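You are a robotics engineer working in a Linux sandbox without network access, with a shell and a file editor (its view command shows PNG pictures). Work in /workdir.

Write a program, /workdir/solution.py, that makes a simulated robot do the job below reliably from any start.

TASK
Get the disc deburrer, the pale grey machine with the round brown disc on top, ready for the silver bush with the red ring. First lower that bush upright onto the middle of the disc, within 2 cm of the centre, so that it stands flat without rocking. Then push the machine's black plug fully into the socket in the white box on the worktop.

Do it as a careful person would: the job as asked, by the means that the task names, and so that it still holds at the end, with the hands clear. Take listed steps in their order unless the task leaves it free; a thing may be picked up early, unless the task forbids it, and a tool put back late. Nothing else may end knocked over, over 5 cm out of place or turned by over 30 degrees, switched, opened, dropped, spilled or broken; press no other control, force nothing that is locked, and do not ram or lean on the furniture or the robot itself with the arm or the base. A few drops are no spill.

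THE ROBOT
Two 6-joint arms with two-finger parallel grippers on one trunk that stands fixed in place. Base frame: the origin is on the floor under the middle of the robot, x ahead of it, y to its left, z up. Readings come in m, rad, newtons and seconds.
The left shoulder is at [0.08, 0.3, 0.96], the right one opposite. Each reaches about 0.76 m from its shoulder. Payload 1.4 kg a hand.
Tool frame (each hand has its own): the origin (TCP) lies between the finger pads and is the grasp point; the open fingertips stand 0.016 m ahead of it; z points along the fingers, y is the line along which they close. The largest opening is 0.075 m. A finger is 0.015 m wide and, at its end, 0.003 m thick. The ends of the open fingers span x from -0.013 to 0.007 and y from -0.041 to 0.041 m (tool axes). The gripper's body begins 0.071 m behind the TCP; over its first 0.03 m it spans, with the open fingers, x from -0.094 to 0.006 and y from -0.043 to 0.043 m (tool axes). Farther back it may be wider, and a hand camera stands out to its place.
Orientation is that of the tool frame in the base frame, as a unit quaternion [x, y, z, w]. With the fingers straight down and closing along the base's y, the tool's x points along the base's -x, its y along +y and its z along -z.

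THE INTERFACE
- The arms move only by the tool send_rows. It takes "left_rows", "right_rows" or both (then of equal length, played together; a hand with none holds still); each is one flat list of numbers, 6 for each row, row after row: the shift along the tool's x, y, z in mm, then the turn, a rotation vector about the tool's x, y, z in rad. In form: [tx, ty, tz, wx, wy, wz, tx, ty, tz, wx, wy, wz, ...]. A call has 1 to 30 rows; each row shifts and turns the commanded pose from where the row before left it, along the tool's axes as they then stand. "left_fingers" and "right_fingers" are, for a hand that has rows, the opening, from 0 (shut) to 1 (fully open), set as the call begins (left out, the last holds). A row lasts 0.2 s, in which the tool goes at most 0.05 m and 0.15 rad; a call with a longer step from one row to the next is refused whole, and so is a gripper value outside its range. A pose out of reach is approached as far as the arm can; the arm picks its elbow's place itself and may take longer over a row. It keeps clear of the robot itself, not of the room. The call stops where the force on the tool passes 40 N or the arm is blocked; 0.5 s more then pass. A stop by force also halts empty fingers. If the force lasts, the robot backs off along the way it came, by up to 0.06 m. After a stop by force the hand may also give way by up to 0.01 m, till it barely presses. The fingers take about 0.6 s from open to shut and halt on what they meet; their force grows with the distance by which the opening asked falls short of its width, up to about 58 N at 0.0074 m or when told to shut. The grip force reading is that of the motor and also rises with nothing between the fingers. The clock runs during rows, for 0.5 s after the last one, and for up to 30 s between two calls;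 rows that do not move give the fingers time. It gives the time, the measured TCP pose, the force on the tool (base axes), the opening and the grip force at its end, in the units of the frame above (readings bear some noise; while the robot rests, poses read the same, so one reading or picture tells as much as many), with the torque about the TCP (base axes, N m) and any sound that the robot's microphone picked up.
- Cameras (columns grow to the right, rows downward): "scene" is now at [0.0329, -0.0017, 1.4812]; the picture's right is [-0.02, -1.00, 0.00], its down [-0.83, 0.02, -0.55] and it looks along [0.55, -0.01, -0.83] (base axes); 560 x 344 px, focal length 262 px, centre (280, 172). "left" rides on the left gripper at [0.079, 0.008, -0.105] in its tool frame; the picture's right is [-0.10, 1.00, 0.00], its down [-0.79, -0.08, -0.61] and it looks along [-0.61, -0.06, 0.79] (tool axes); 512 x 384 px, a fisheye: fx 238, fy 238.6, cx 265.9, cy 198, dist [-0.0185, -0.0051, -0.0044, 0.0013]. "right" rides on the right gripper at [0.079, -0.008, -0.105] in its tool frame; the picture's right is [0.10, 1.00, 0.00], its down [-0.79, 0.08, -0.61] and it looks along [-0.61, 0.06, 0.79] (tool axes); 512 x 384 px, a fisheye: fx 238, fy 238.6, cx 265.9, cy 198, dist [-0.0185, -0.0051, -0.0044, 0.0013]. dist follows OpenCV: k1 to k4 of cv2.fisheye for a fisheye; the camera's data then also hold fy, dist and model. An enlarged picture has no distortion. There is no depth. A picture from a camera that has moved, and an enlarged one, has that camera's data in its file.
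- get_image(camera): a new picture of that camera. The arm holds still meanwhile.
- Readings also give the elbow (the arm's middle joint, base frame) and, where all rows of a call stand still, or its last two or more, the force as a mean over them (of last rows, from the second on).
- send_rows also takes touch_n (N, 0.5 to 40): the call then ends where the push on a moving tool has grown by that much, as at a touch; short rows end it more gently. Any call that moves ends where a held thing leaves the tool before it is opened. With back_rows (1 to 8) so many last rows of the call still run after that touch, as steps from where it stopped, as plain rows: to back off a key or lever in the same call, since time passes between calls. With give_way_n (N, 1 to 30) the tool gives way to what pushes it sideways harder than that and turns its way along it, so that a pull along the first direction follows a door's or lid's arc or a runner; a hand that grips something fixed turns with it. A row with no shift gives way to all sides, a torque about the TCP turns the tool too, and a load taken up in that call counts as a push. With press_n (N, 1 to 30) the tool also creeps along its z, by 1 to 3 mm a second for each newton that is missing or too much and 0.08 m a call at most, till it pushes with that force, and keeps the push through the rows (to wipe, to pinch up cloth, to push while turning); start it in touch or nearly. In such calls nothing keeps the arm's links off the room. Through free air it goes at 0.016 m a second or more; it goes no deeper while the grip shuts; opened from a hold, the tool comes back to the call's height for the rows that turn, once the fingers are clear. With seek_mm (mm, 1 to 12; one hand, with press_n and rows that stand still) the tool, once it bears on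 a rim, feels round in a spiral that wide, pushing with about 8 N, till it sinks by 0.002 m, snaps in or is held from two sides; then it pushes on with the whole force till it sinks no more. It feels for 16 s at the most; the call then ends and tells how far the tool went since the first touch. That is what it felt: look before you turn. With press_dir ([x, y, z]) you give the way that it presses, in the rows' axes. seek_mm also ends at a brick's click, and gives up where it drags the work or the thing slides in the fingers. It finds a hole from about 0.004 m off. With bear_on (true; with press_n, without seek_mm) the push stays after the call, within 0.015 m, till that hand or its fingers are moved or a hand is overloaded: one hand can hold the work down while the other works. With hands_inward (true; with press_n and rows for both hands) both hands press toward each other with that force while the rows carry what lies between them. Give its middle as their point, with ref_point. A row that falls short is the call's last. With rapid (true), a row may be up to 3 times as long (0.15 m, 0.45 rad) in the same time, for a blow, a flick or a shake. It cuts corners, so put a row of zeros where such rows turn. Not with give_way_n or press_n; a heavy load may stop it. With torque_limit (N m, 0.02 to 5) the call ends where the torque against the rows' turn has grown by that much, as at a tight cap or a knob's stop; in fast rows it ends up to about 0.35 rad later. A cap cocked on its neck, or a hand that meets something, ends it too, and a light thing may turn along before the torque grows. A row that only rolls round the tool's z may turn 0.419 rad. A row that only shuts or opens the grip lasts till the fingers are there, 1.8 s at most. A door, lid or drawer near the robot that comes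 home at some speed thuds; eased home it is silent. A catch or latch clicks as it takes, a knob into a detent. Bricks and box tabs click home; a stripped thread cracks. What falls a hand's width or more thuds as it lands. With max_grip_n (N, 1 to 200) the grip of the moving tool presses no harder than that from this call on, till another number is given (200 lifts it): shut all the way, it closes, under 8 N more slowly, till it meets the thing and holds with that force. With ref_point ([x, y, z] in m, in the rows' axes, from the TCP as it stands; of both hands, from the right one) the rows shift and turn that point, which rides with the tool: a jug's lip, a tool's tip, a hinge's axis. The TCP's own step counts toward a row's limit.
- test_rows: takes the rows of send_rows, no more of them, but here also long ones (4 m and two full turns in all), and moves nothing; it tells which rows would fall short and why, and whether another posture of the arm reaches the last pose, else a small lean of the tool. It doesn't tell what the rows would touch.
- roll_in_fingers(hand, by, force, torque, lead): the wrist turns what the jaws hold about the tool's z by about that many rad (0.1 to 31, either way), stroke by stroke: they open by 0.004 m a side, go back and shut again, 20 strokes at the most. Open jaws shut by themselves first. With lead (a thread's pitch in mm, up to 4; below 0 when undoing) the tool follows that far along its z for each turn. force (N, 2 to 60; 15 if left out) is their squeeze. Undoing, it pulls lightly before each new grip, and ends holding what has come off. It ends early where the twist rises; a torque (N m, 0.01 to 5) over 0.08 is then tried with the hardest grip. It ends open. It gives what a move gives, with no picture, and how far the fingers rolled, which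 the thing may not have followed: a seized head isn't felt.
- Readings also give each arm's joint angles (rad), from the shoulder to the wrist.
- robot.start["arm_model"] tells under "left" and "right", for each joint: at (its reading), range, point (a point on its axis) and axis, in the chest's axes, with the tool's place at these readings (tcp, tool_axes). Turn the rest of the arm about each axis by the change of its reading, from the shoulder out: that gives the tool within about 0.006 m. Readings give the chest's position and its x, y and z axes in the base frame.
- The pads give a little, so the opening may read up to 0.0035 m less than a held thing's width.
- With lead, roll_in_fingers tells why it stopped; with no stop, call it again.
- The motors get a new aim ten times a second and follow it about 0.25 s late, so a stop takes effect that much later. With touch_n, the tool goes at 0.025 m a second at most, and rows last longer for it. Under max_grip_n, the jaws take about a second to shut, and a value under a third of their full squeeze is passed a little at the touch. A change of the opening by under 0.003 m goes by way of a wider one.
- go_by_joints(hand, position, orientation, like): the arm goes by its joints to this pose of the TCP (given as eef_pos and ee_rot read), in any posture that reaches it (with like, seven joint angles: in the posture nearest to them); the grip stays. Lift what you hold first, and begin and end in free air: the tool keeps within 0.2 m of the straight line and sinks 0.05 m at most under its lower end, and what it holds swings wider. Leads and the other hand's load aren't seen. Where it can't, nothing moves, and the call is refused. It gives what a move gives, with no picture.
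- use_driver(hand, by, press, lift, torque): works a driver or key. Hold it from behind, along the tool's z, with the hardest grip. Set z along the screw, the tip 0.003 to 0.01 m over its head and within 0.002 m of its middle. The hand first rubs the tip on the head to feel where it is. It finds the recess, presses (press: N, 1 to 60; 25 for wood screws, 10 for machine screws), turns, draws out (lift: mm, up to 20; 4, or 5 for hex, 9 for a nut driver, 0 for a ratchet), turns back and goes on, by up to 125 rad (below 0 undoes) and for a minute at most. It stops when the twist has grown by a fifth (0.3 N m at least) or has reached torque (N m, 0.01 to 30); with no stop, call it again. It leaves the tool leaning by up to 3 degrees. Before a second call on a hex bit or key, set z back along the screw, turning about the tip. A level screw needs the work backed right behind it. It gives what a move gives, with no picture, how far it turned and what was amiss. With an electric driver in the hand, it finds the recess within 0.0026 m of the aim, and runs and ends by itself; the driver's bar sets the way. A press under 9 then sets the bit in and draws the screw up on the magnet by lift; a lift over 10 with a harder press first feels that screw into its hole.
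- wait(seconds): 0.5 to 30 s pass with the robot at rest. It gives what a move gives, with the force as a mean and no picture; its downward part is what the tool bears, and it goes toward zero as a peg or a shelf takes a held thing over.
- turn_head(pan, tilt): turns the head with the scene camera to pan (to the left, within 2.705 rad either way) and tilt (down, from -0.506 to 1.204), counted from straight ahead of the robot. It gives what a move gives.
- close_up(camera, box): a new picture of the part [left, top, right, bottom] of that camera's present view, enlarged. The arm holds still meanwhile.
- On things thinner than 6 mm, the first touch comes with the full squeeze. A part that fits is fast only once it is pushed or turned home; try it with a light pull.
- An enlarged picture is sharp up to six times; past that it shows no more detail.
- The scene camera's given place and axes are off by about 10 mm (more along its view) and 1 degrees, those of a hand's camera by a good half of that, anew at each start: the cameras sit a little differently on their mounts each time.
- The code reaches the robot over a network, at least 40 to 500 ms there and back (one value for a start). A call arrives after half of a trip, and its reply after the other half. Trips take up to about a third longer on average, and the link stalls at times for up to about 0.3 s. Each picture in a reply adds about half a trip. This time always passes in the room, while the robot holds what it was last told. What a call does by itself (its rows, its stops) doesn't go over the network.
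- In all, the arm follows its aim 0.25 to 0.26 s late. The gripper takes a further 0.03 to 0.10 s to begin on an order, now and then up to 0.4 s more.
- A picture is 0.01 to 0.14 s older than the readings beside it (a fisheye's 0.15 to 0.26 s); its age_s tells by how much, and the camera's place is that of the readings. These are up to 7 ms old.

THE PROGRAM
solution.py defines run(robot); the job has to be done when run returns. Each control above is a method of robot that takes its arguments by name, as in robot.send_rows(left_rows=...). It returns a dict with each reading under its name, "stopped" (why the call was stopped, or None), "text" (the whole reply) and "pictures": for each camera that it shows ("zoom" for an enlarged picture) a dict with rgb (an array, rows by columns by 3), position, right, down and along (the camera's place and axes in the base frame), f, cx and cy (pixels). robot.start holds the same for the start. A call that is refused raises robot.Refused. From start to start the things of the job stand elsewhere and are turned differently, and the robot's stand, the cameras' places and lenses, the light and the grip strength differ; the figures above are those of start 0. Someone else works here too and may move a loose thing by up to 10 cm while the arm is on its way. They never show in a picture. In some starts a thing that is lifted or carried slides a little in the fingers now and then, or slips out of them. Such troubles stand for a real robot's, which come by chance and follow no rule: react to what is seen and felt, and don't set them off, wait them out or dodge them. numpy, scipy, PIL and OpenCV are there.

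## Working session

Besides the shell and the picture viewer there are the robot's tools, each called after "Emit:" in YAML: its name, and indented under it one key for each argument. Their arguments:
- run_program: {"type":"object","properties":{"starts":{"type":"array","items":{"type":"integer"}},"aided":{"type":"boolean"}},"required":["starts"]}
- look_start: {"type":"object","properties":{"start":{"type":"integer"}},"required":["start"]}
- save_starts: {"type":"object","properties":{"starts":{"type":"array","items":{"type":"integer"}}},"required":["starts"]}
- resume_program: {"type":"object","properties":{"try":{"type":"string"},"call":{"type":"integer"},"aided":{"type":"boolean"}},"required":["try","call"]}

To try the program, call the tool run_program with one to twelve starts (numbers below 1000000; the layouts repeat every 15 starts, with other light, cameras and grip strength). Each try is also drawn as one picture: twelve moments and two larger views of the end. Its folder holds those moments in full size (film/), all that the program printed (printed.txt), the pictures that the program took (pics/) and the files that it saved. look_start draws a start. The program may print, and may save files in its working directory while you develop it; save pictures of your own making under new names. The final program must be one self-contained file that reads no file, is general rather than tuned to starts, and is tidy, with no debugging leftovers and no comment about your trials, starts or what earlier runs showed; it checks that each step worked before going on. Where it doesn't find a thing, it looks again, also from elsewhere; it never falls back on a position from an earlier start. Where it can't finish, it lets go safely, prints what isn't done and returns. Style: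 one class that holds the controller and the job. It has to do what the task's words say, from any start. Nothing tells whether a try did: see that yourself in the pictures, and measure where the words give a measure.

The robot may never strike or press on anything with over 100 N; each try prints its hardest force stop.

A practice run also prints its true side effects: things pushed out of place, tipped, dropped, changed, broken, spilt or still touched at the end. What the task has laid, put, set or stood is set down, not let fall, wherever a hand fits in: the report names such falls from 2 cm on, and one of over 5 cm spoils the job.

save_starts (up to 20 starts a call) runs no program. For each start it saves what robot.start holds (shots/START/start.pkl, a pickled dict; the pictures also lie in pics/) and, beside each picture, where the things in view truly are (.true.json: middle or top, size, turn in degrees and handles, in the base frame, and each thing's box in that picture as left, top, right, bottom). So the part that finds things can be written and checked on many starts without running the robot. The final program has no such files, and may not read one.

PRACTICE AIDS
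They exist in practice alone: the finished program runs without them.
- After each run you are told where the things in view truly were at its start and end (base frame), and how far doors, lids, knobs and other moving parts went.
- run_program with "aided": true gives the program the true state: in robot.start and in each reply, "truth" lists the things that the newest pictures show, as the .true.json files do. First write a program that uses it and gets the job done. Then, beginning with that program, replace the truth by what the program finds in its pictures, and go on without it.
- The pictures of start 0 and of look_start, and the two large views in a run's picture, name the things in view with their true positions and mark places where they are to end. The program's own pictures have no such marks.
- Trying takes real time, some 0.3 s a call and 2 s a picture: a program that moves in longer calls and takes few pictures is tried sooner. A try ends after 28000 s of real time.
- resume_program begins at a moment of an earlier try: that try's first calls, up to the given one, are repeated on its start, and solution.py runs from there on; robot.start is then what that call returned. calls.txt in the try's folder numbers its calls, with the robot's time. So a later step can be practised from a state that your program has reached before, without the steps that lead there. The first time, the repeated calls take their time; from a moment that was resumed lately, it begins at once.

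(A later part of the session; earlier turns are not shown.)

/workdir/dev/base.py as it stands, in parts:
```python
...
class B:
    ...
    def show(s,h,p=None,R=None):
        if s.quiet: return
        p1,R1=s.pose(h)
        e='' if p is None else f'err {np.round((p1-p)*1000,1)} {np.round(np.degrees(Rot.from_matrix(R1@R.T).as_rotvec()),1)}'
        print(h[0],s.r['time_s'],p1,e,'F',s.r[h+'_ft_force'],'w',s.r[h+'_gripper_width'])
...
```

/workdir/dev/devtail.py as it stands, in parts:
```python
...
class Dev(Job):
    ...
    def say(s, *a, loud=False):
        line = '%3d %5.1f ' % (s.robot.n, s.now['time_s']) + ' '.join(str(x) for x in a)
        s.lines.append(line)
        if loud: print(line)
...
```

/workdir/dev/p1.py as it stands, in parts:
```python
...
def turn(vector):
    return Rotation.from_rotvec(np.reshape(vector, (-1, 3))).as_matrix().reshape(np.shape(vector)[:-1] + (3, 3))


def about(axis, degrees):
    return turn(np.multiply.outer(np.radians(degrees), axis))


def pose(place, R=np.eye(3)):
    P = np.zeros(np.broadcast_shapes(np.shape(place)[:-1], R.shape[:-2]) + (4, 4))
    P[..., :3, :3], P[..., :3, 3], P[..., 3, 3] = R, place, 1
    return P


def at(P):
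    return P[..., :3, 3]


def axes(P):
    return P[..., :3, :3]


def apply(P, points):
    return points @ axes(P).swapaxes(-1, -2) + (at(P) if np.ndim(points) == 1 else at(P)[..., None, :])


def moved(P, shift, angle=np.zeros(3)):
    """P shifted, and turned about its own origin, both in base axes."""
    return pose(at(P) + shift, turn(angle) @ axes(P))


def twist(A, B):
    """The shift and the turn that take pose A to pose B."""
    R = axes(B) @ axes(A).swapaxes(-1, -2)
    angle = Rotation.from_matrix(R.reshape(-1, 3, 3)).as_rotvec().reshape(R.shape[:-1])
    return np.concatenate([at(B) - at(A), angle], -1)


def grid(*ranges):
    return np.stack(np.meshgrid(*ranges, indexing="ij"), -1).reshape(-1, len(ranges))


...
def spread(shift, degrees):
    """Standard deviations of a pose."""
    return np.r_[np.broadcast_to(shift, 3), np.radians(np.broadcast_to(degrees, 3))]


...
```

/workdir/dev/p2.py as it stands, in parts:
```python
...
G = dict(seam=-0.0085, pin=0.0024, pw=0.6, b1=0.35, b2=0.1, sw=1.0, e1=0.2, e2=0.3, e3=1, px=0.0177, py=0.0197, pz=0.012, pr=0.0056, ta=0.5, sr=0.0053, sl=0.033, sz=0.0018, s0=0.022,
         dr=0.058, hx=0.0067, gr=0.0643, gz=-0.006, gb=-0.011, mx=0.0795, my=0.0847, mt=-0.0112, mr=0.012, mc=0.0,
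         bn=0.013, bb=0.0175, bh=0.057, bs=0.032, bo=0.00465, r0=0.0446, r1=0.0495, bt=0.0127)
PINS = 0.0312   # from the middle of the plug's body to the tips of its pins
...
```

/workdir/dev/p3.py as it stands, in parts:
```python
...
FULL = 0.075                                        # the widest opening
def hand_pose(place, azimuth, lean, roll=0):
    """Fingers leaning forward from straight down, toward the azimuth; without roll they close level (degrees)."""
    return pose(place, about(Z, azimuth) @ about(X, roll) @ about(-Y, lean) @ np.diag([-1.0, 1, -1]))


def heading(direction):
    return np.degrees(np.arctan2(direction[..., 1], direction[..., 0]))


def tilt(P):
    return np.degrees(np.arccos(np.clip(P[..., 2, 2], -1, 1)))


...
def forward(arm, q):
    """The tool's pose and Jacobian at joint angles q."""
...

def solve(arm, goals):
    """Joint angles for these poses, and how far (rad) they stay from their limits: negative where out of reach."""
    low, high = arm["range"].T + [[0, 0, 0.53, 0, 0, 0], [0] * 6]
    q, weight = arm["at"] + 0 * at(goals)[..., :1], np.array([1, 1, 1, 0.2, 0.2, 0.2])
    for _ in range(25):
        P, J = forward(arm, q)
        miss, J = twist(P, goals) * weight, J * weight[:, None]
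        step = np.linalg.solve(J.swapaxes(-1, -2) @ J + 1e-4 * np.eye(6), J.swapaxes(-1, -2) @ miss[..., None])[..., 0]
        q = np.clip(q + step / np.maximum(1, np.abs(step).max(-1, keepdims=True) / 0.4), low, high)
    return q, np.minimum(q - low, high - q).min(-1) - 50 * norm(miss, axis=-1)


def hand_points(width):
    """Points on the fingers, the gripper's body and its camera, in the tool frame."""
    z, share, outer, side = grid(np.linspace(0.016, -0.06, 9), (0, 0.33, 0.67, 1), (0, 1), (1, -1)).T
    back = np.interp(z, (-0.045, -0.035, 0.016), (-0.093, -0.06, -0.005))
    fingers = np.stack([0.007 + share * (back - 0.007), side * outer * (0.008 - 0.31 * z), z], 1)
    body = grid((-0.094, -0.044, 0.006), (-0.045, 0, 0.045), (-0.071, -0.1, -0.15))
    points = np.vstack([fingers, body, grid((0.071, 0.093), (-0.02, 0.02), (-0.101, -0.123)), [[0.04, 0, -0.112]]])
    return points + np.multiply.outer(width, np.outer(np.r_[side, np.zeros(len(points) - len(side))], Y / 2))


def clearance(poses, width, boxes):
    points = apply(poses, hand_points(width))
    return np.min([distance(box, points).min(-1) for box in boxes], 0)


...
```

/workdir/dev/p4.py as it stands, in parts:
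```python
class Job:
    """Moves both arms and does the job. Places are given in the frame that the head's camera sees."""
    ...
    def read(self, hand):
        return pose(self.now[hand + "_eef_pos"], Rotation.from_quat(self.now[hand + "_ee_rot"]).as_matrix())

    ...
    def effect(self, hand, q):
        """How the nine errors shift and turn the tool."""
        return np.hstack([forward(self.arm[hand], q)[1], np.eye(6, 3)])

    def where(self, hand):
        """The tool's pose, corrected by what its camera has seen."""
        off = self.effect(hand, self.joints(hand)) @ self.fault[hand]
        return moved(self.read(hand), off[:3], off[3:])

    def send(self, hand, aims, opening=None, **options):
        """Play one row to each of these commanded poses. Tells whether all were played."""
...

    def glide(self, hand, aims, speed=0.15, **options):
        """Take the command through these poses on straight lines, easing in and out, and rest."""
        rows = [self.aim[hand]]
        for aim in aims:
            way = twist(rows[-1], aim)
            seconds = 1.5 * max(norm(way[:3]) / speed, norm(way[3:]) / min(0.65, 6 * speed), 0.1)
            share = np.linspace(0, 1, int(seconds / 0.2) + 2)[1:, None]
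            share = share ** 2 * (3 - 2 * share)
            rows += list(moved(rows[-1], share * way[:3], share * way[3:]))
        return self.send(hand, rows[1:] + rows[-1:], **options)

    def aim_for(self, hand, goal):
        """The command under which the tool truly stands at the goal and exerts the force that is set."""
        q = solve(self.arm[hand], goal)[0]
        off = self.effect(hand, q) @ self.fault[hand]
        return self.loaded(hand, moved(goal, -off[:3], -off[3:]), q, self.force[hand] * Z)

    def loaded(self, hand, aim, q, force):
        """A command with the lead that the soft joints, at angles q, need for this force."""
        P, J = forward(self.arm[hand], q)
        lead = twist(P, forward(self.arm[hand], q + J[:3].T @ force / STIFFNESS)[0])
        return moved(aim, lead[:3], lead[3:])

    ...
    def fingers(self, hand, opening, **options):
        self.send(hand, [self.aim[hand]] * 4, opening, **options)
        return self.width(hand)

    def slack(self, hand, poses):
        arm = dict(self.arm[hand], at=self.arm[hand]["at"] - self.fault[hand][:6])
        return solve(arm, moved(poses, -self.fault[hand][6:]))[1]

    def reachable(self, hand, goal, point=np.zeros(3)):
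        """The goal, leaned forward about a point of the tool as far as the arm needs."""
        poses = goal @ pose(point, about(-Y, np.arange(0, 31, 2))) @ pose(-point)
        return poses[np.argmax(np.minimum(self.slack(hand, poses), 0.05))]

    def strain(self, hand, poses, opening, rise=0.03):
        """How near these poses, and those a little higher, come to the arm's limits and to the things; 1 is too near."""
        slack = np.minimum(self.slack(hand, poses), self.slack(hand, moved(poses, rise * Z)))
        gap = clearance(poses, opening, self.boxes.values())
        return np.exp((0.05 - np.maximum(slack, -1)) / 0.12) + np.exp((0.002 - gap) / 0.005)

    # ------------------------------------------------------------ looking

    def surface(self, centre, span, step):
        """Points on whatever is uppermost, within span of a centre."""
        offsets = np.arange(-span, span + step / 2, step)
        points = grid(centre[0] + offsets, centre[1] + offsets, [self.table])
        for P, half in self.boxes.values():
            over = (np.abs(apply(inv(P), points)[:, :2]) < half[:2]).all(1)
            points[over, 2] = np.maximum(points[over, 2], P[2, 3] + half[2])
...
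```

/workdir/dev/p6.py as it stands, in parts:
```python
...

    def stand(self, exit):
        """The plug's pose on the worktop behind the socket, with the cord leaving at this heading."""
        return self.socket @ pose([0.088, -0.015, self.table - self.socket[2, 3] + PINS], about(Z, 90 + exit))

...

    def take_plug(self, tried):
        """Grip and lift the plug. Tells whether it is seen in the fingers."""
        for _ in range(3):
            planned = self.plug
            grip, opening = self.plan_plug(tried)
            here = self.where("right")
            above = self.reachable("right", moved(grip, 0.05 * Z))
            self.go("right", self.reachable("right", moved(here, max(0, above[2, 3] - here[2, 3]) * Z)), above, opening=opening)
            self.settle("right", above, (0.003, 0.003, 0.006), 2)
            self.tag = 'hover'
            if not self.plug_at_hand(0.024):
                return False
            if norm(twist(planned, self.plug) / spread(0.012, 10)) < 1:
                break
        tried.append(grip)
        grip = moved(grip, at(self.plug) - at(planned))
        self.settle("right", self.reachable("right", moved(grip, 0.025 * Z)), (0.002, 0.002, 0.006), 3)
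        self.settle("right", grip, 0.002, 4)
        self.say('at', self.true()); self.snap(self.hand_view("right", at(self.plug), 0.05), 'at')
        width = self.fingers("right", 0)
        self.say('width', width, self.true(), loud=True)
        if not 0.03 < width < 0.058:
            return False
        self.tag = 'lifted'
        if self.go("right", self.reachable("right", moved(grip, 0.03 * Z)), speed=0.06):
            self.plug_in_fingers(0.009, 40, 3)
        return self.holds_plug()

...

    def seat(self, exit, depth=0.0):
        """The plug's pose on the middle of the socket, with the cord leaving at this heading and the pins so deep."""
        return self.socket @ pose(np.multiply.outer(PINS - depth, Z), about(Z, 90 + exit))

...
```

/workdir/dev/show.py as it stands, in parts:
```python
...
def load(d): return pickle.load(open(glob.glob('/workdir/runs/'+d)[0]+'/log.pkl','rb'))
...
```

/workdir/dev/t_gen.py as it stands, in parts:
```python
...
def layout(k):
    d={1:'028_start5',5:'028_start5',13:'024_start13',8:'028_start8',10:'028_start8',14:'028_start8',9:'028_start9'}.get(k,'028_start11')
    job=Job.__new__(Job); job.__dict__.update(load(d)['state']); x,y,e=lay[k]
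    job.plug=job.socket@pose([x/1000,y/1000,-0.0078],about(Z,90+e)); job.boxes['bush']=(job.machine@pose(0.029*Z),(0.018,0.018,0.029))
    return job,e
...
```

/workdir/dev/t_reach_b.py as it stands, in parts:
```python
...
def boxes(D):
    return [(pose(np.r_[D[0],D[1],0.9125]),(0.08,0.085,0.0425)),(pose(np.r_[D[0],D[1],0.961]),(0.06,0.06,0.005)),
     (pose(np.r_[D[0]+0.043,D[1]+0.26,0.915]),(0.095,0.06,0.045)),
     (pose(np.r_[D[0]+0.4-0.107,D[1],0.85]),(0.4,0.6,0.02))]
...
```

View /workdir/dev/t.png

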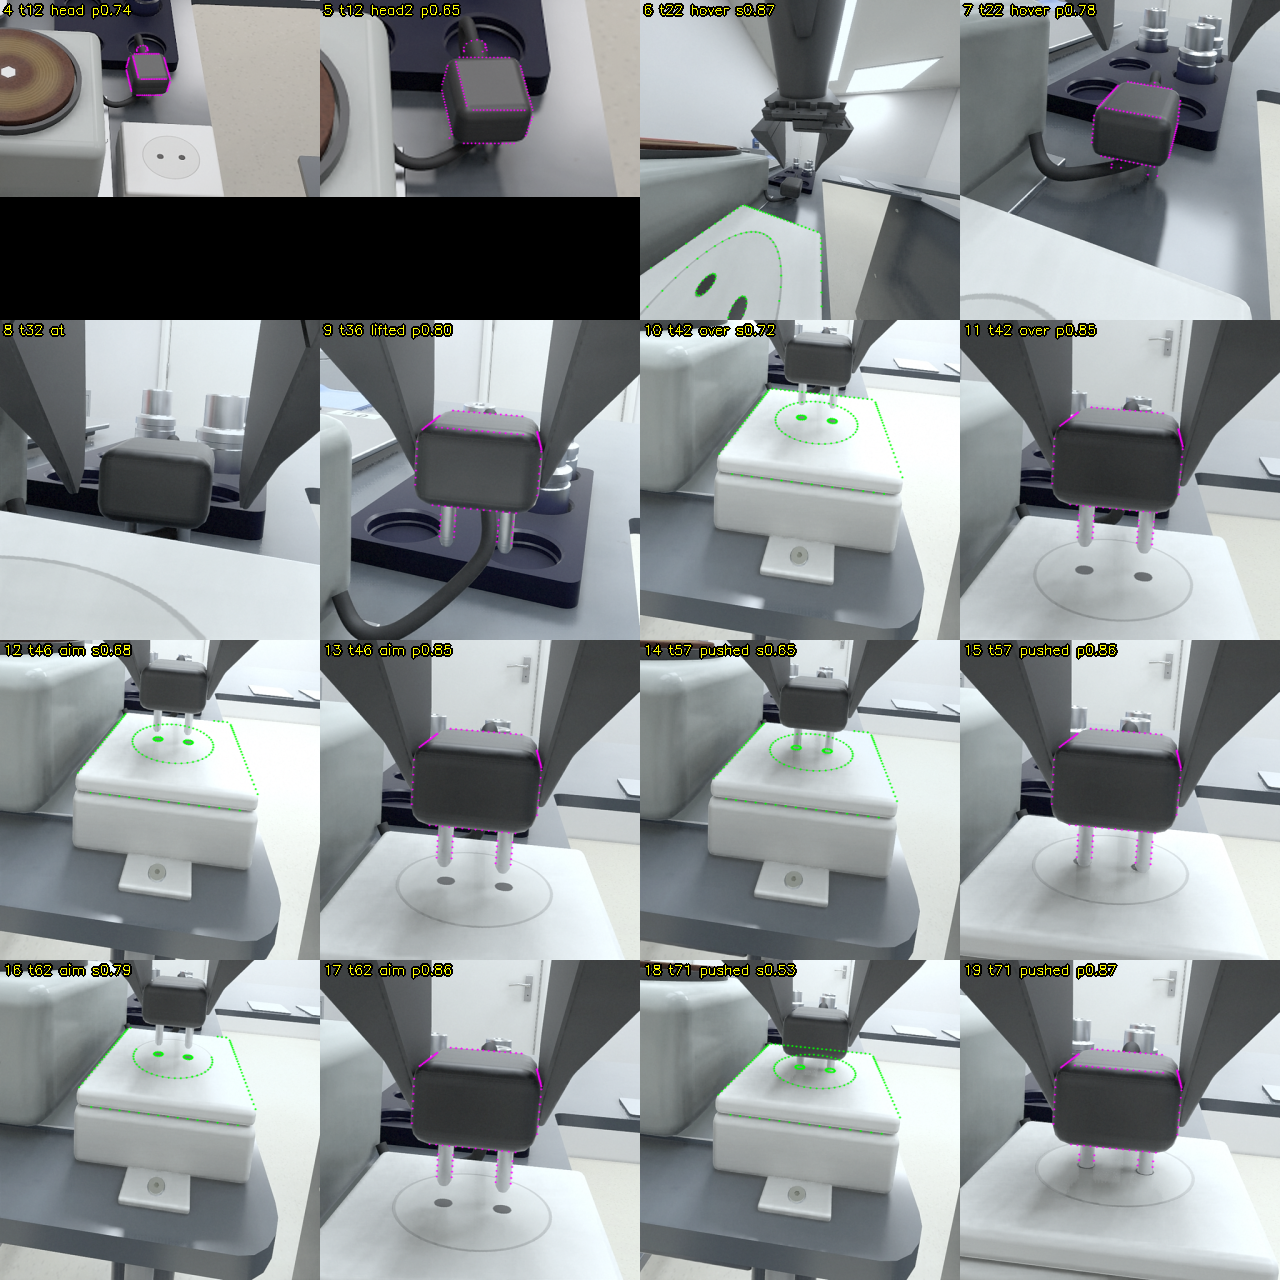

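```bash
cd /workdir/dev; export OMP_NUM_THREADS=1; time python3 t_gen.py 0 1 3 5 6 8 9 11 13 14; python3 - <<'E'
exec(open('/workdir/dev/t_gen.py').read().split("if __name__=='__main__':\n  for")[0])
job,e=layout(0)
a=job.arm['right']
for k in a: print(k, np.round(a[k],3))
E
```

```text
layout 0 (75, 30, -91) socket [ 0.54 -0.15  0.91]
  a   0   .   .   .   .   .   .   .   .   .   .   .   .*  .*  .*  .*  .*  .*  .*  .*  .*  .*
  a -35   .   .   .   .   .   .   .   .   .   .   .   .*  .*  .*  .*  .*  .*  .*  .*  .*  .*
  a -48   .   .   .   .   .   .   .   .   .   .   .   .*  .*  .*  .*  .*  .*  .*  .*  .*  .*
  a -58   .   .   .   .   .   .   .   .   .   .   .   .*  .*  .*  .*  .*  .*  .*  .*  .*  .*
  a -90   .   .   .   .   .   .   .   .   .   .   .  36  18  18  18  18  22* 20* 20*  .*  .*
layout 1 (73, -13, -99) socket [ 0.61 -0.14  0.91]
  a   0   .   .   .   .   .   .   .   .   .   .   .   .   .   .*  .*  .*  .*  .*  .*  .*  .*
  a -35   .   .   .   .   .   .   .   .   .   .   .   .   .   .*  .*  .*  .*  .*  .*  .*  .*
  a -48   .   .   .   .   .   .   .   .   .   .   .   .   .   .   .*  .*  .*  .*  .*  .*  .*
  a -58   .   .   .   .   .   .   .   .   .   .   .   .   .   .   .*  .*  .*  .*  .*  .*  .*
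  a -90   .   .   .   .   .   .   .   .   .   .   .   .   .  31  11   0   5   5  18   .   . 
layout 3 (94, 12, -65) socket [ 0.54 -0.15  0.91]
  a   0  32  32  31  31  31  30  30  30  30  31   .   .*  .*  .*  .*  .*  .*  .*  .*  .*  .*
  a -35   .   .   .   .   .   .   .   .   .   .  30  25*  .*  .*  .*  .*  .*  .*  .*  .*  .*
  a -48   .   .   .   .   .   .   .   .   .   .   .  30* 20* 20* 25*  .*  .*  .*  .*  .*  .*
  a -58   .   .   .   .   .   .   .   .   .   .   .   .* 25* 15* 15* 20*  .*  .*  .*  .*  .*
  a -90   .   .   .   .   .   .   .   .   .   .   .   .  28   0   0   0   0* 10* 10*  .*  .*
layout 5 (81, -19, 141) socket [ 0.61 -0.14  0.91]
  a   0   .   .   .   .   .   .   .   .   .   .   .   .   .   .*  .*  .*  .*  .*  .*  .*  .*
  a  35   .   .   .   .   .   .   .   .   .   .   .   .   .   .   .   .   .   .   .   .   . 
  a  48   .   .   .   .   .   .   .   .   .   .   .   .   .   .   .   .   .   .   .   .   . 
  a  58   .   .   .   .   .   .   .   .   .   .   .   .   .   .   .   .   .   .   .   .   . 
  a  90   .   .   .   .   .   .   .   .   .   .   .   .   .   .   .  20  20  18  18   .   . 
layout 6 (95, 7, 64) socket [ 0.54 -0.15  0.91]
  a   0   .   .   .   .   .   .   .   .   .   .   .   .* 22* 15* 10*  5*  0*  0*  0*  .*  .*
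  a  35   .   .   .   .   .   .   .   .   .   .   .   .   .*  .*  0*  0*  0   .   .   .   . 
  a  48   .   .   .   .   .   .   .   .   .   .   .   .   .   .   0*  0*  0  10   .   .   . 
  a  58   .   .   .   .   .   .   .   .   .   .   .   .   .  10   0   0   .   .   .   .   . 
  a  90   .*  .*  .   .   .   .   .   .   .  35  25  20  18  14  18  22  22  22   .   .   . 
layout 8 (85, -5, 137) socket [ 0.5  -0.13  0.92]
  a   0   .   .   .   .   .   .   .   .   .*  .*  .*  .*  .* 28*  .*  .*  .*  .*  .*  .*  .*
  a  35   .   .   .   .   .   .   .   .   .*  .*  .*  .*  .*  .*  .*  .*  .   .   .   .   . 
  a  48   .   .   .   .   .   .   .   .*  .*  .*  .*  .*  .*  .*  .*  .*  .   .   .   .   . 
  a  58   .   .   .   .   .   .   .   .*  .*  .*  .*  .*  .*  .*  0*  0*  5*  5   5   .   . 
  a  90   .*  .*  .*  .*  .*  .*  .*  .*  .  10   5   0   0   0   0   0   5   5   5   .   . 
layout 9 (103, 2, -117) socket [ 0.54 -0.26  0.91]
  a   0  18  22  22  22  22  20  26  26  31   .   .*  .*  .*  .*  .*  .*  .*  .*  .*  .*  .*
  a -35   .   .   .   .   .   .   .  25  25   .   .*  .*  .*  .*  .*  .*  .*  .*  .*  .*  .*
  a -48   .   .   .   .  35  35   .   .   .   .  25*  .*  .*  .*  .*  .*  .*  .*  .*  .*  .*
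  a -58   .   .   .   .   .   .   .   .  30  25  25   .*  .*  .*  .*  .*  .*  .*  .*  .*  .*
  a -90   .   .   .   .   .   .   .  40  36  31  26  20  14  11  14  18  20   .   .   .   . 
layout 11 (109, 26, 122) socket [ 0.54 -0.15  0.91]
  a   0   .   .   .   .   .   .   .   .   .  35  35  36* 36* 36* 40* 40* 40* 40*  .*  .*  .*
  a  35   .   .   .   .   .   .   .   .   .   .   .   .   .*  .* 25* 25*  .   .   .   .   . 
  a  48   .   .   .   .   .   .   .   .   .   .   .   .   .   .   .* 15* 15  10  10   .   . 
  a  58   .   .   .   .   .   .   .   .   .   .   .   .   .   .   .   .   5   0   0   .   . 
  a  90   .*  .*  .   .   .   .   .   .   .   .   .   .   .  32   5   5  10  10  10   .   . 
layout 13 (106, -4, -87) socket [ 0.61 -0.21  0.89]
  a   0  36  36  36  36  36  36  35   .   .   .   .   .   .*  .*  .*  .*  .*  .*  .*  .*  .*
  a -35   .   .   .   .   .   .   .   .   .   .   .   .   .*  .*  .*  .*  .*  .*  .*  .*  .*
  a -48   .   .   .   .   .   .   .   .   .   .   .  35   .   .*  .*  .*  .*  .*  .*  .*  .*
  a -58   .   .   .   .   .   .   .   .   .   .   .   .  35  30*  .*  .*  .*  .*  .*  .*  .*
  a -90   .   .   .   .   .   .   .   .   .   .   .   .  40  32  22   0   0  14   .   .   . 
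layout 14 (87, -32, 193) socket [ 0.5  -0.13  0.92]
  a  35   .   .   .   .   .   .   .   .   .*  .*  .*  .*  .*  .*  .*  .*  .   .   .   .   . 
  a  48   .   .   .   .   .   .   .   .*  .*  .*  .*  .*  .*  .*  .*  .*  .   .   .   .   . 
  a  58   .   .   .   .   .   .   .   .*  .*  .*  .*  .*  .*  .*  .*  .*  .*  .   .   .   . 
  a  90   .*  .*  .*  .* 18* 14* 14* 14* 14  14  14  14  14  14  14  14  14  14  14   .   . 
  lean   -30 -25 -20 -15 -10 -5  0   5   10  15  20  25  30  35  40  45  50  55  60  65  70 
at [-0.01  0.47  1.63  1.04  1.56 -0.01]
range [[-2.58  3.02]
 [-1.54  2.06]
 [ 0.04  3.05]
 [-1.54  1.54]
 [ 0.04  3.11]
 [-2.06  2.06]]
point [[ 0.06 -0.3   0.92]
 [ 0.08 -0.3   0.96]
 [ 0.2  -0.3   1.2 ]
 [ 0.44 -0.3   1.12]
 [ 0.48 -0.3   1.05]
 [ 0.44 -0.3   1.02]]
axis [[ 0.    0.    1.  ]
 [ 0.01  1.    0.  ]
 [ 0.01  1.    0.  ]
 [ 0.01  1.    0.  ]
 [-1.    0.01 -0.01]
 [ 0.01  0.01 -1.  ]]
tool [[-1.   -0.    0.01  0.4 ]
 [-0.    1.    0.01 -0.3 ]
 [-0.01  0.01 -1.    0.89]
 [ 0.    0.    0.    1.  ]]
real	0m10.606s
user	0m10.258s
sys	0m0.316s
```

```bash
cd /workdir/runs; grep -H "plan [BD]" */lines.txt | cut -c1-150; echo; grep -A6 "plan B" 02*/lines.txt 03*/lines.txt | cut -c1-200 | head -40; echo; grep -H "width" 02[4-9]*/lines.txt 03*/lines.txt | cut -c1-120
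```

```text
017_start8/lines.txt: 12.3 plan D e 136 5 30 0 cost 0.49 future 2.54 strain 0.27 next 80
022_start12/lines.txt: 12  11.3 plan D e 6 50 55 0 cost 0.49 future 0.19 strain 0.11 next 0
024_start13/lines.txt: 12  11.9 plan B e -88 5 45 0 cost 1.04 future 2.18 strain 0.15 next -20
028_start11/lines.txt: 12  14.2 plan D e 122 65 55 -10 cost 1.23 future 1.04 strain 0.94 next nan
028_start5/lines.txt: 12  13.5 plan D e 141 10 50 0 cost 0.41 future 4.99 strain 0.43 next 130.0
028_start8/lines.txt: 12  12.8 plan D e 136 75 45 0 cost 1.53 future 0.85 strain 1.91 next nan
028_start9/lines.txt: 12  10.8 plan D e -116 15 45 0 cost 0.48 future 4.10 strain 0.63 next -90.0
029_start11/lines.txt: 12  14.2 plan D e 122 70 55 -10 cost 1.03 future 0.84 strain 0.93 next nan
030_start5/lines.txt: 13  13.4 plan D e 141 5 50 0 cost 0.41 future 0.30 strain 0.21 next nan
030_start8/lines.txt: 13  12.7 plan D e 137 5 30 0 cost 0.51 future 0.10 strain 0.27 next nan
031_start11/lines.txt: 12  14.2 plan D e 122 75 60 -10 cost 0.83 future 1.83 strain 1.04 next nan
031_start44/lines.txt: 12  10.7 plan D e -167 -30 35 10 cost 0.45 future 0.05 strain 0.07 next nan
031_start5/lines.txt: 12  13.5 plan B e 141 45 60 10 cost 1.25 future 0.08 strain 1.79 next nan

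024_start13/lines.txt: 12  11.9 plan B e -88 5 45 0 cost 1.04 future 2.18 strain 0.15 next -20
024_start13/lines.txt- 16  22.3 settle right False 3 [-0.2  0.2 -6.4  0.1  0.4 -0. ] lead [-0.5  0.3 13.3  0.2 -1.1  0.1]
024_start13/lines.txt- 17  22.3 bearings right True 0.79 0.96 [-3.8 -6.2 -0.3 -0.3  0.4  0.1]
024_start13/lines.txt- 18  22.3 plug hover 0.74 0.90 w31 [105.4  -2.6 -18.2] yaw 6 tilt 2 TRUE [106.  -4. -18.] yaw 3.0 tilt 1
024_start13/lines.txt- 21  29.0 settle right False 3 [ 1.6  0.6 12.6  0.2 -1.4 -0.1] lead [ 0.6  2.  -7.7 -0.   0.8  0.2]
024_start13/lines.txt- 23  32.5 settle right True 2 [-0.6  0.7 -0.2  0.2  0.3  0.2] lead [ 1.3  0.5 -0.4  0.1 -0.2 -0. ]
024_start13/lines.txt- 23  32.5 at TRUE [106.  -5. -18.] yaw 4.0 tilt 13
--
031_start5/lines.txt: 12  13.5 plan B e 141 45 60 10 cost 1.25 future 0.08 strain 1.79 next nan
031_start5/lines.txt- 14  23.2 settle right True 1 [ 0.3  0.2  1.6  0.  -0.1 -0.2] lead [ 1.3  3.4 -6.5  0.4  0.4  0.2]
031_start5/lines.txt- 15  23.2 bearings right True 0.65 1.00 [ 1.2 -0.9 -2.4 -0.1  0.2 -0.3]
031_start5/lines.txt- 16  23.2 plug hover 0.83 0.83 w27 [ 79.7 -20.4 -17.9] yaw -129 tilt 2 TRUE [ 81. -19. -18.] yaw -129.0 tilt 1
031_start5/lines.txt- 18  29.6 settle right True 2 [ 0.5  0.  -2.1  0.   0.2 -0.2] lead [-1.   2.1 -6.4  0.2  0.4  0.6]
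031_start5/lines.txt- 22  35.2 settle right False 4 [ 3.3  1.4  3.6  0.3 -1.2  0.2] lead [-13.1  -2.1 -23.3  -0.9   4.5  -0.5]
031_start5/lines.txt- 22  35.2 at TRUE [ 81. -19. -18.] yaw -129.0 tilt 1

024_start12/lines.txt: 26  34.2 width 0.0354 TRUE [114.  11. -17.] yaw 100.0 tilt 1
024_start13/lines.txt: 25  34.6 width 0.0393 TRUE [107.  -2. -17.] yaw 5.0 tilt 1
024_start13/lines.txt: 55  93.9 width 0.0355 TRUE [ 38. -24.  21.] yaw 43.0 tilt 35
024_start13/lines.txt:169 251.1 width 0.0354 TRUE [15.  0. 21.] yaw 68.0 tilt 9
024_start6/lines.txt: 23  38.1 width 0.0352 TRUE [ 93.   8. -17.] yaw 144.0 tilt 2
025_start6/lines.txt:left_gripper_width: 0.075
028_start11/lines.txt: 23  38.8 width 0.0546 TRUE [107.  26. -18.] yaw -147.0 tilt 1
028_start5/lines.txt: 25  38.6 width 0.0528 TRUE [ 81. -18. -17.] yaw -129.0 tilt 1
028_start8/lines.txt: 23  35.9 width 0.0528 TRUE [ 85.  -3. -17.] yaw -138.0 tilt 5
028_start9/lines.txt: 21  28.1 width 0.053 TRUE [102.   3. -18.] yaw -26.0 tilt 4
029_start11/lines.txt: 24  40.6 width 0.0556 TRUE [107.  26. -17.] yaw -148.0 tilt 1
030_start5/lines.txt: 24  36.8 width 0.0526 TRUE [ 80. -17. -18.] yaw -128.0 tilt 1
030_start8/lines.txt: 22  32.3 width 0.0528 TRUE [ 85.  -5. -16.] yaw -133.0 tilt 5
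031_start11/lines.txt: 25  41.7 width 0.0539 TRUE [107.  26. -17.] yaw -148.0 tilt 5
031_start44/lines.txt: 20  27.6 width 0.0518 TRUE [ 93. -32. -18.] yaw -83.0 tilt 14
031_start5/lines.txt: 24  37.6 width 0.0392 TRUE [ 80. -17. -17.] yaw -135.0 tilt 10
```

```bash
cd /workdir/dev; mkdir -p old; cp p3.py p4.py p5.py p6.py p2.py old/; python3 - <<'E'
import re
s=open('p3.py').read()
a=s.index('def solve(arm, goals):'); b=s.index('def hand_points(width):')
s=s[:a]+'''def solve(arm, goals, margin):
    """Joint angles, a margin short of their limits, that bring the tool to these poses' places, turned most like them."""
    low, high = arm["range"].T + [[0, 0, 0.42, 0, 0, 0], [0] * 6] + [[margin], [-margin]]
    q = arm["at"] + 0 * at(goals)[..., :1]
    for lever in np.geomspace(0.3, 0.015, 18):
        (P, J), over = forward(arm, q), np.clip(q, low, high) - q
        weight = np.r_[1, 1, 1, lever, lever, 1.5 * lever]
        miss, J = twist(P, goals) * weight, J * weight[:, None]
        stiffness = J.swapaxes(-1, -2) @ J + np.eye(6) * ((over != 0) + 0.01 * lever ** 2)[..., None]
        step = np.linalg.solve(stiffness, J.swapaxes(-1, -2) @ miss[..., None] + over[..., None])[..., 0]
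        q = q + step / np.maximum(1, np.abs(step).max(-1, keepdims=True) / 0.4)
    return q


def feasible(arm, goals, margin, point=np.zeros(3)):
    """These poses, turned about a point of the tool as far as the arm needs to reach them."""
    arm, goals = dict(arm, tool=arm["tool"] @ pose(point)), goals @ pose(point)
    return pose(at(goals), axes(forward(arm, solve(arm, goals, margin))[0])) @ pose(-point)


def stages(start, end, shift, angle, eased=False):
    """Poses on the straight way to the end, in steps of at most this shift and angle."""
    way = twist(start, end)
    count = int(max(norm(way[:3]) / shift, norm(way[3:]) / angle) * (1.5 if eased else 1)) + 1
    share = np.linspace(0, 1, count + 1)[1:, None]
    share = share ** 2 * (3 - 2 * share) if eased else share
    return list(moved(start, share * way[:3], share * way[3:]))


'''+s[b:]
open('p3.py','w').write(s)

s=open('p4.py').read()
a=s.index('    def glide('); b=s.index('    def loaded(')
s=s[:a]+'''    def glide(self, hand, aims, speed=0.15, **options):
        """Take the command through these poses on straight lines, easing in and out, and rest."""
        path, rows = [self.aim[hand]], [self.aim[hand]]
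        for aim in aims:
            path += stages(path[-1], aim, 0.2 * speed, min(0.13, 1.2 * speed), True)
        for aim in feasible(self.arm[hand], np.array(path[1:]), 0.03):
            rows += stages(rows[-1], aim, 0.048, 0.145)
        return self.send(hand, rows[1:] + rows[-1:], **options)

    def aim_for(self, hand, goal):
        """The command under which the tool truly stands at the goal and exerts the force that is set."""
        q = solve(self.arm[hand], goal, 0)
        off = self.effect(hand, q) @ self.fault[hand]
        return self.loaded(hand, moved(goal, -off[:3], -off[3:]), q, self.force[hand] * Z)

'''+s[b:]
a=s.index('    def slack('); b=s.index('    # ------------------------------------------------------------ looking')
s=s[:a]+'''    def reachable(self, hand, goals, point=np.zeros(3), margin=0.1):
        """These poses, turned about a point of the tool as far as the arm needs."""
        arm, shift = dict(self.arm[hand], at=self.arm[hand]["at"] - self.fault[hand][:6]), self.fault[hand][6:]
        return moved(feasible(arm, moved(goals, -shift), margin, point), shift)

    def crowding(self, poses, opening):
        """How near the hand comes to the things at these poses; 1 is a touch."""
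        return np.exp(-clearance(poses, opening, self.boxes.values()) / 0.005)

    def strain(self, hand, poses, opening, rise=0.03):
        """How near these poses, and those a little higher, come to the arm's limits and to the things; 1 is too near."""
        both = np.stack([poses, moved(poses, rise * Z)])
        short = norm(twist(both, self.reachable(hand, both, margin=0.3)), axis=-1).max(0)
        return (short / 0.1) ** 2 + 1.5 * self.crowding(poses, opening)

'''+s[b:]
open('p4.py','w').write(s)
E
cat > t_ik.py <<'E'
exec(open('/workdir/dev/t_gen.py').read().split("if __name__=='__main__':\n  for")[0])
job,e=layout(1); arm=job.arm['right']
az,lean,roll=grid(np.arange(-110,121,10),np.arange(-15,71,5),(-20,0,20)).T
H=hand_pose(at(job.socket)+0.03*Z,az,lean,roll)
t=time.time(); q=solve(arm,H,0.1); print(len(H),time.time()-t)
P=forward(arm,q)[0]; m=twist(P,H)
print('pos err',np.percentile(norm(m[:,:3],axis=1)*1000,[50,90,99,100]))
low, high = arm["range"].T + [[0, 0, 0.42, 0, 0, 0], [0] * 6] + [[.1], [-.1]]
print('viol',np.abs(np.clip(q,low,high)-q).max(0))
A=np.degrees(norm(m[:,3:],axis=1)).reshape(24,18,3)[:,:,1]
print('    ',' '.join('%3d'%l for l in np.arange(-15,71,5)))
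for a,r in zip(np.arange(-110,121,10),A): print('%4d'%a,' '.join('%3d'%round(x) for x in r))
E
export OMP_NUM_THREADS=1; python3 t_ik.py
```

```text
1296 0.07894396781921387
pos err [0.25 0.66 0.83 1.07]
viol [0. 0. 0. 0. 0. 0.]
     -15 -10  -5   0   5  10  15  20  25  30  35  40  45  50  55  60  65  70
-110  10  13  15  18  20  23  26  28  31  33  35  38  40  42  45  47  49  51
-100   9  11  13  15  17  20  22  24  26  28  30  32  34  36  38  40  42  43
 -90  13  14  16  17  18  19  21  22  24  25  27  28  30  31  33  34  35  36
 -80  18  18  18  19  19  20  20  21  21  22  23  23  24  25  25  26  26  26
 -70  22  21  21  20  20  20  19  19  19  18  18  18  18  18  18  17  17  16
 -60  26  25  23  22  21  20  18  17  16  15  14  13  12  11  10   9   8   7
 -50  30  28  26  24  22  20  18  16  14  12  10   8   6   4   3   1   0   0
 -40  34  31  28  25  23  20  17  14  11   9   6   3   1   0   0   0   0   0
 -30  37  34  30  27  23  20  16  13   9   6   3   0   0   0   0   0   0   0
 -20  40  36  32  28  24  20  16  12   8   4   0   0   0   0   0   0   0   0
 -10  42  38  33  29  24  20  15  11   6   2   0   0   0   0   0   0   0   0
   0  44  39  34  30  25  20  15  10   6   1   0   0   0   0   0   0   0   0
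  10  45  40  35  30  25  20  15  10   5   0   0   0   0   0   0   0   0   0
  20  45  40  35  30  25  20  15  10   5   0   0   0   0   0   0   0   0   0
  30  44  39  34  30  25  20  15  10   5   1   0   0   0   0   0   0   0   0
  40  43  38  34  29  24  20  15  11   6   2   0   0   0   0   0   0   0   0
  50  41  37  32  28  24  20  16  12   7   3   0   0   0   0   0   0   0   0
  60  38  34  31  27  23  20  16  13   9   6   2   0   0   0   0   0   0   0
  70  35  32  29  26  23  20  17  14  11   8   5   2   0   0   0   0   0   0
  80  31  29  27  24  22  20  18  15  13  11   9   7   5   3   1   0   0   0
  90  27  26  24  23  21  20  18  17  16  14  13  12  11   9   8   7   6   5
 100  23  22  21  21  20  20  19  19  18  18  17  17  17  16  16  16  15  14
 110  19  19  19  19  19  20  20  20  21  21  22  22  23  23  24  24  24  24
 120  14  15  16  17  18  20  21  22  23  25  26  27  29  30  31  32  33  34
```

```bash
cd /workdir/dev; python3 - <<'E'
s=open('p3.py').read()
a=s.index('def clearance(')
s=s[:a]+'''def plug_grips():
    """Ways to hold the plug: on its flanks, over a diagonal, or on its ends beside the cord.
    Gives the hand's poses in the plug's frame, its turn from the cord's heading, and what speaks against each."""
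    turns, drawbacks = np.array([(0, 0), (35, 1.3), (41, 0.9), (48, 0.7), (53, 0.8), (58, 1.3), (90, 0.6)]).T
    k, side, lean, rise = grid(range(len(turns)), (1, -1), np.arange(-15, 71, 5), (0.001, 0.004, 0.007)).T
    swivel, drawback = side * turns[k.astype(int)], drawbacks[k.astype(int)]
    slanted, endwise = swivel % 90 != 0, np.abs(swivel) == 90
    hands = hand_pose(np.outer(rise, Z), swivel - 90, lean) @ pose(np.outer(np.where(slanted, -0.001, -0.006), Z))
    rim = np.vstack([np.linspace((x, 0, 0.016), (back, 0, -0.02), 40) for x, back in ((0.007, 0.007), (-0.005, -0.044))])
    along, _, height = np.moveaxis(apply(hands, rim), -1, 0)
    room = np.sqrt(np.maximum(0.0072 ** 2 - (height - G['sz']) ** 2, 0))
    ahead, behind = [np.where(room > 0, room + sign * along, 0).max(1) for sign in (-1, 1)]
    hands = moved(hands, np.outer(endwise * np.where(ahead < behind, ahead, -behind), X))
    return hands, swivel, drawback + (rise / 0.009) ** 2 + ((lean - 40) / 60) ** 2


'''+s[a:]
open('p3.py','w').write(s)

s=open('p6.py').read()
a=s.index('    def stand(self, exit):'); b=s.index('    def take_plug(')
s=s[:a]+'''    def cord_heading(self):
        """How far the plug is turned from its seat, counted the way that does not wind the cord round it."""
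        return (heading(-axes(self.socket).T @ self.plug[:3, 1]) + 140) % 360 - 140

    def seating(self, held):
        """What speaks against seating a plug that is held like this: how far askew it has to go in, and want of room."""
        plugs, pins = self.seat(np.array([[-0.004], [0.012]])), apply(held, -PINS * Z)
        hands = self.reachable("right", plugs @ inv(held), pins)
        askew = twist(plugs[0], hands[0] @ held)[..., 3:] / np.radians([7, 7, 4])
        return (askew ** 2).sum(-1) + self.crowding(hands[1], breadth(held) + 0.004)

    def plan_plug(self, tried):
        """Choose a grip that the hand can take where the plug stands and keep into the socket.
        The fingers may come a little askew: the plug turns to them as they shut."""
        grips, swivel, cost = plug_grips()
        cost = cost + self.seating(inv(grips)) + 20 * (np.abs(swivel + self.cord_heading() - 10) > 135)
        k, yaw, roll = grid(np.argsort(cost)[:250], np.arange(-18, 19, 6), np.arange(-25, 26, 5)).T
        k = k.astype(int)
        plugs = self.plug @ pose(0 * Z, about(Z, yaw) @ turn(np.radians(roll)[:, None] * (about(Z, swivel[k]) @ Y)))
        hands = plugs @ grips[k]
        opening = np.minimum(breadth(inv(hands) @ self.plug) + 0.012, FULL)
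        flat = swivel[k] % 90 == 0
        cost = cost[k] + (yaw / np.where(flat, 18, 1)) ** 2 + (roll / np.where(flat, 20, 14)) ** 2
        cost += self.crowding(hands, opening - 0.006)
        for before in tried:
            cost += 0.5 * np.exp(-(norm(twist(before, hands) / spread(0.02, 20), axis=1)) ** 2)
        use = np.argsort(cost)[:4000]
        short = twist(hands[use], self.reachable("right", hands[use], margin=0.07))
        best = use[np.argmin(cost[use] + (norm(short, axis=1) / 0.05) ** 2)]
        self.say('plan e %.0f swivel %.0f lean %.0f h %.0f yaw %.0f roll %.0f az %.0f open %.0f gap %.1f short %.1f seat %.2f cost %.2f' % (self.cord_heading(), swivel[k[best]], 180 - tilt(grips[k[best]]), 1000 * apply(grips[k[best]], 0.016 * Z)[2], yaw[best], roll[best], heading(-hands[best, :3, 1]) - 90, opening[best] * 1000, 1000 * clearance(hands[best], opening[best], self.boxes.values()), np.degrees(norm(short[list(use).index(best)])), self.seating(inv(grips[k[best]])[None])[0], cost[best]), _mm(at(grips[k[best]])), loud=True)
        self.plug_held = inv(grips[k[best]])
        spare = clearance(hands[best], opening[best], self.boxes.values())
        return hands[best], min(FULL, opening[best] + np.clip(2 * spare - 0.004, 0, 0.008))

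'''+s[b:]
s=s.replace('''    def seat(self, exit, depth=0.0):
        """The plug's pose on the middle of the socket, with the cord leaving at this heading and the pins so deep."""
        return self.socket @ pose(np.multiply.outer(PINS - depth, Z), about(Z, 90 + exit))''','''    def seat(self, depth=0.0):
        """The plug's pose on the middle of the socket, with the cord leaving to the back and the pins so deep."""
        return self.socket @ pose(np.multiply.outer(PINS - depth, Z), about(Z, 90))''')
open('p6.py','w').write(s)
s=open('p3.py').read()
a=s.index('def clearance(')
s=s[:a]+'''def breadth(held):
    """How wide a plug at this pose in the tool frame is between the fingers."""
    return 2 * np.abs(held[..., 1, :3]) @ [G['px'], G['py'], G['pz']]


'''+s[a:]
open('p3.py','w').write(s)
E
cat > t_plan.py <<'E'
exec(open('/workdir/dev/show.py').read().split("if __name__")[0])
exec(open('/workdir/dev/p4.py').read()+open('/workdir/dev/p5.py').read()+open('/workdir/dev/p6.py').read())
def _mm(t): return np.round(t * [1000, 1000, 1000, 57.3, 57.3, 57.3][:len(t)], 1)
Job.say=lambda s,*a,**k: print(*a)
lay=[(75,30,-91),(73,-13,-99),(109,7,-55),(94,12,-65),(89,9,-1),(81,-19,141),(95,7,64),(72,-16,-78),(85,-5,137),(103,2,-117),(92,-35,24),(109,26,122),(114,11,6),(106,-4,-87),(87,-32,193)]
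def layout(k):
    d={1:'028_start5',5:'028_start5',13:'024_start13',8:'028_start8',10:'033_start10',14:'028_start8',9:'028_start9'}.get(k,'028_start11')
    job=Job.__new__(Job); job.__dict__.update(load(d)['state']); x,y,e=lay[k]
    job.plug=job.socket@pose([x/1000,y/1000,-0.0078],about(Z,90+e)); job.boxes['bush']=(job.machine@pose(0.029*Z),(0.018,0.018,0.029))
    return job,e
if __name__=='__main__':
  for k in map(int,sys.argv[1:] or range(15)):
    job,e=layout(k); t=time.time(); print('%2d'%k,end=' '); job.plan_plug([])
  print(time.time()-t)
E
export OMP_NUM_THREADS=1; python3 t_plan.py
```

```text
 0 plan e -91 swivel 90 lean 40 h -7 yaw 12 roll -10 az -170 open 61 gap -2.6 short 0.0 seat 0.21 cost 2.46 [-22.    0.    5.6]
 1 plan e -99 swivel 90 lean 50 h 1 yaw 6 roll 0 az -183 open 55 gap 9.6 short 0.0 seat 2.52 cost 4.01 [11.3  0.  10.9]
 2 plan e -55 swivel 90 lean 40 h -7 yaw 0 roll 0 az -146 open 51 gap 14.1 short 0.0 seat 0.21 cost 0.87 [-22.    0.    5.6]
 3 plan e -65 swivel 90 lean 40 h -7 yaw 0 roll -5 az -156 open 53 gap 7.4 short 0.0 seat 0.21 cost 1.09 [-22.    0.    5.6]
 4 plan e -1 swivel 0 lean 35 h -7 yaw 0 roll -5 az -182 open 49 gap 5.3 short 0.0 seat 0.20 cost 0.47 [-0.   3.4  5.9]
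 5 plan e 141 swivel -53 lean 50 h -6 yaw 0 roll 0 az -92 open 65 gap -2.6 short 18.2 seat 1.45 cost 3.58 [0.6 0.5 4.6]
 6 plan e 64 swivel 0 lean 50 h -5 yaw 0 roll 0 az -117 open 47 gap 9.1 short 0.0 seat 0.19 cost 0.33 [-0.   4.6  4.9]
 7 plan e -78 swivel 90 lean 40 h -4 yaw 0 roll 0 az -169 open 51 gap 20.0 short 0.0 seat 0.13 cost 0.95 [12.8  0.   8.6]
 8 plan e 137 swivel -0 lean 10 h -6 yaw -6 roll 10 az -48 open 55 gap 2.9 short 1.2 seat 0.09 cost 1.40 [-0.   1.   9.9]
 9 plan e -117 swivel 90 lean 35 h -7 yaw 6 roll -10 az -201 open 58 gap 4.6 short 0.0 seat 0.67 cost 2.05 [14.4  0.   5.9]
10 plan e 24 swivel -0 lean 40 h -7 yaw 0 roll 0 az -155 open 47 gap 16.5 short 0.0 seat 0.20 cost 0.24 [-0.   3.9  5.6]
11 plan e 122 swivel -53 lean 50 h -6 yaw 0 roll 5 az -112 open 67 gap 5.7 short 1.2 seat 0.56 cost 1.97 [0.6 0.5 4.6]
12 plan e 6 swivel -0 lean 40 h -7 yaw 0 roll -5 az -175 open 49 gap 9.0 short 0.0 seat 0.20 cost 0.37 [-0.   3.9  5.6]
13 plan e -87 swivel 58 lean 35 h -8 yaw 0 roll -25 az -209 open 69 gap -0.1 short 0.1 seat 0.25 cost 5.97 [-0.5  0.3  4.8]
14 plan e 193 swivel -90 lean 10 h -9 yaw -6 roll 10 az -82 open 58 gap 0.6 short 0.0 seat 0.22 cost 1.93 [-13.5   0.    6.9]
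2.1628592014312744
```

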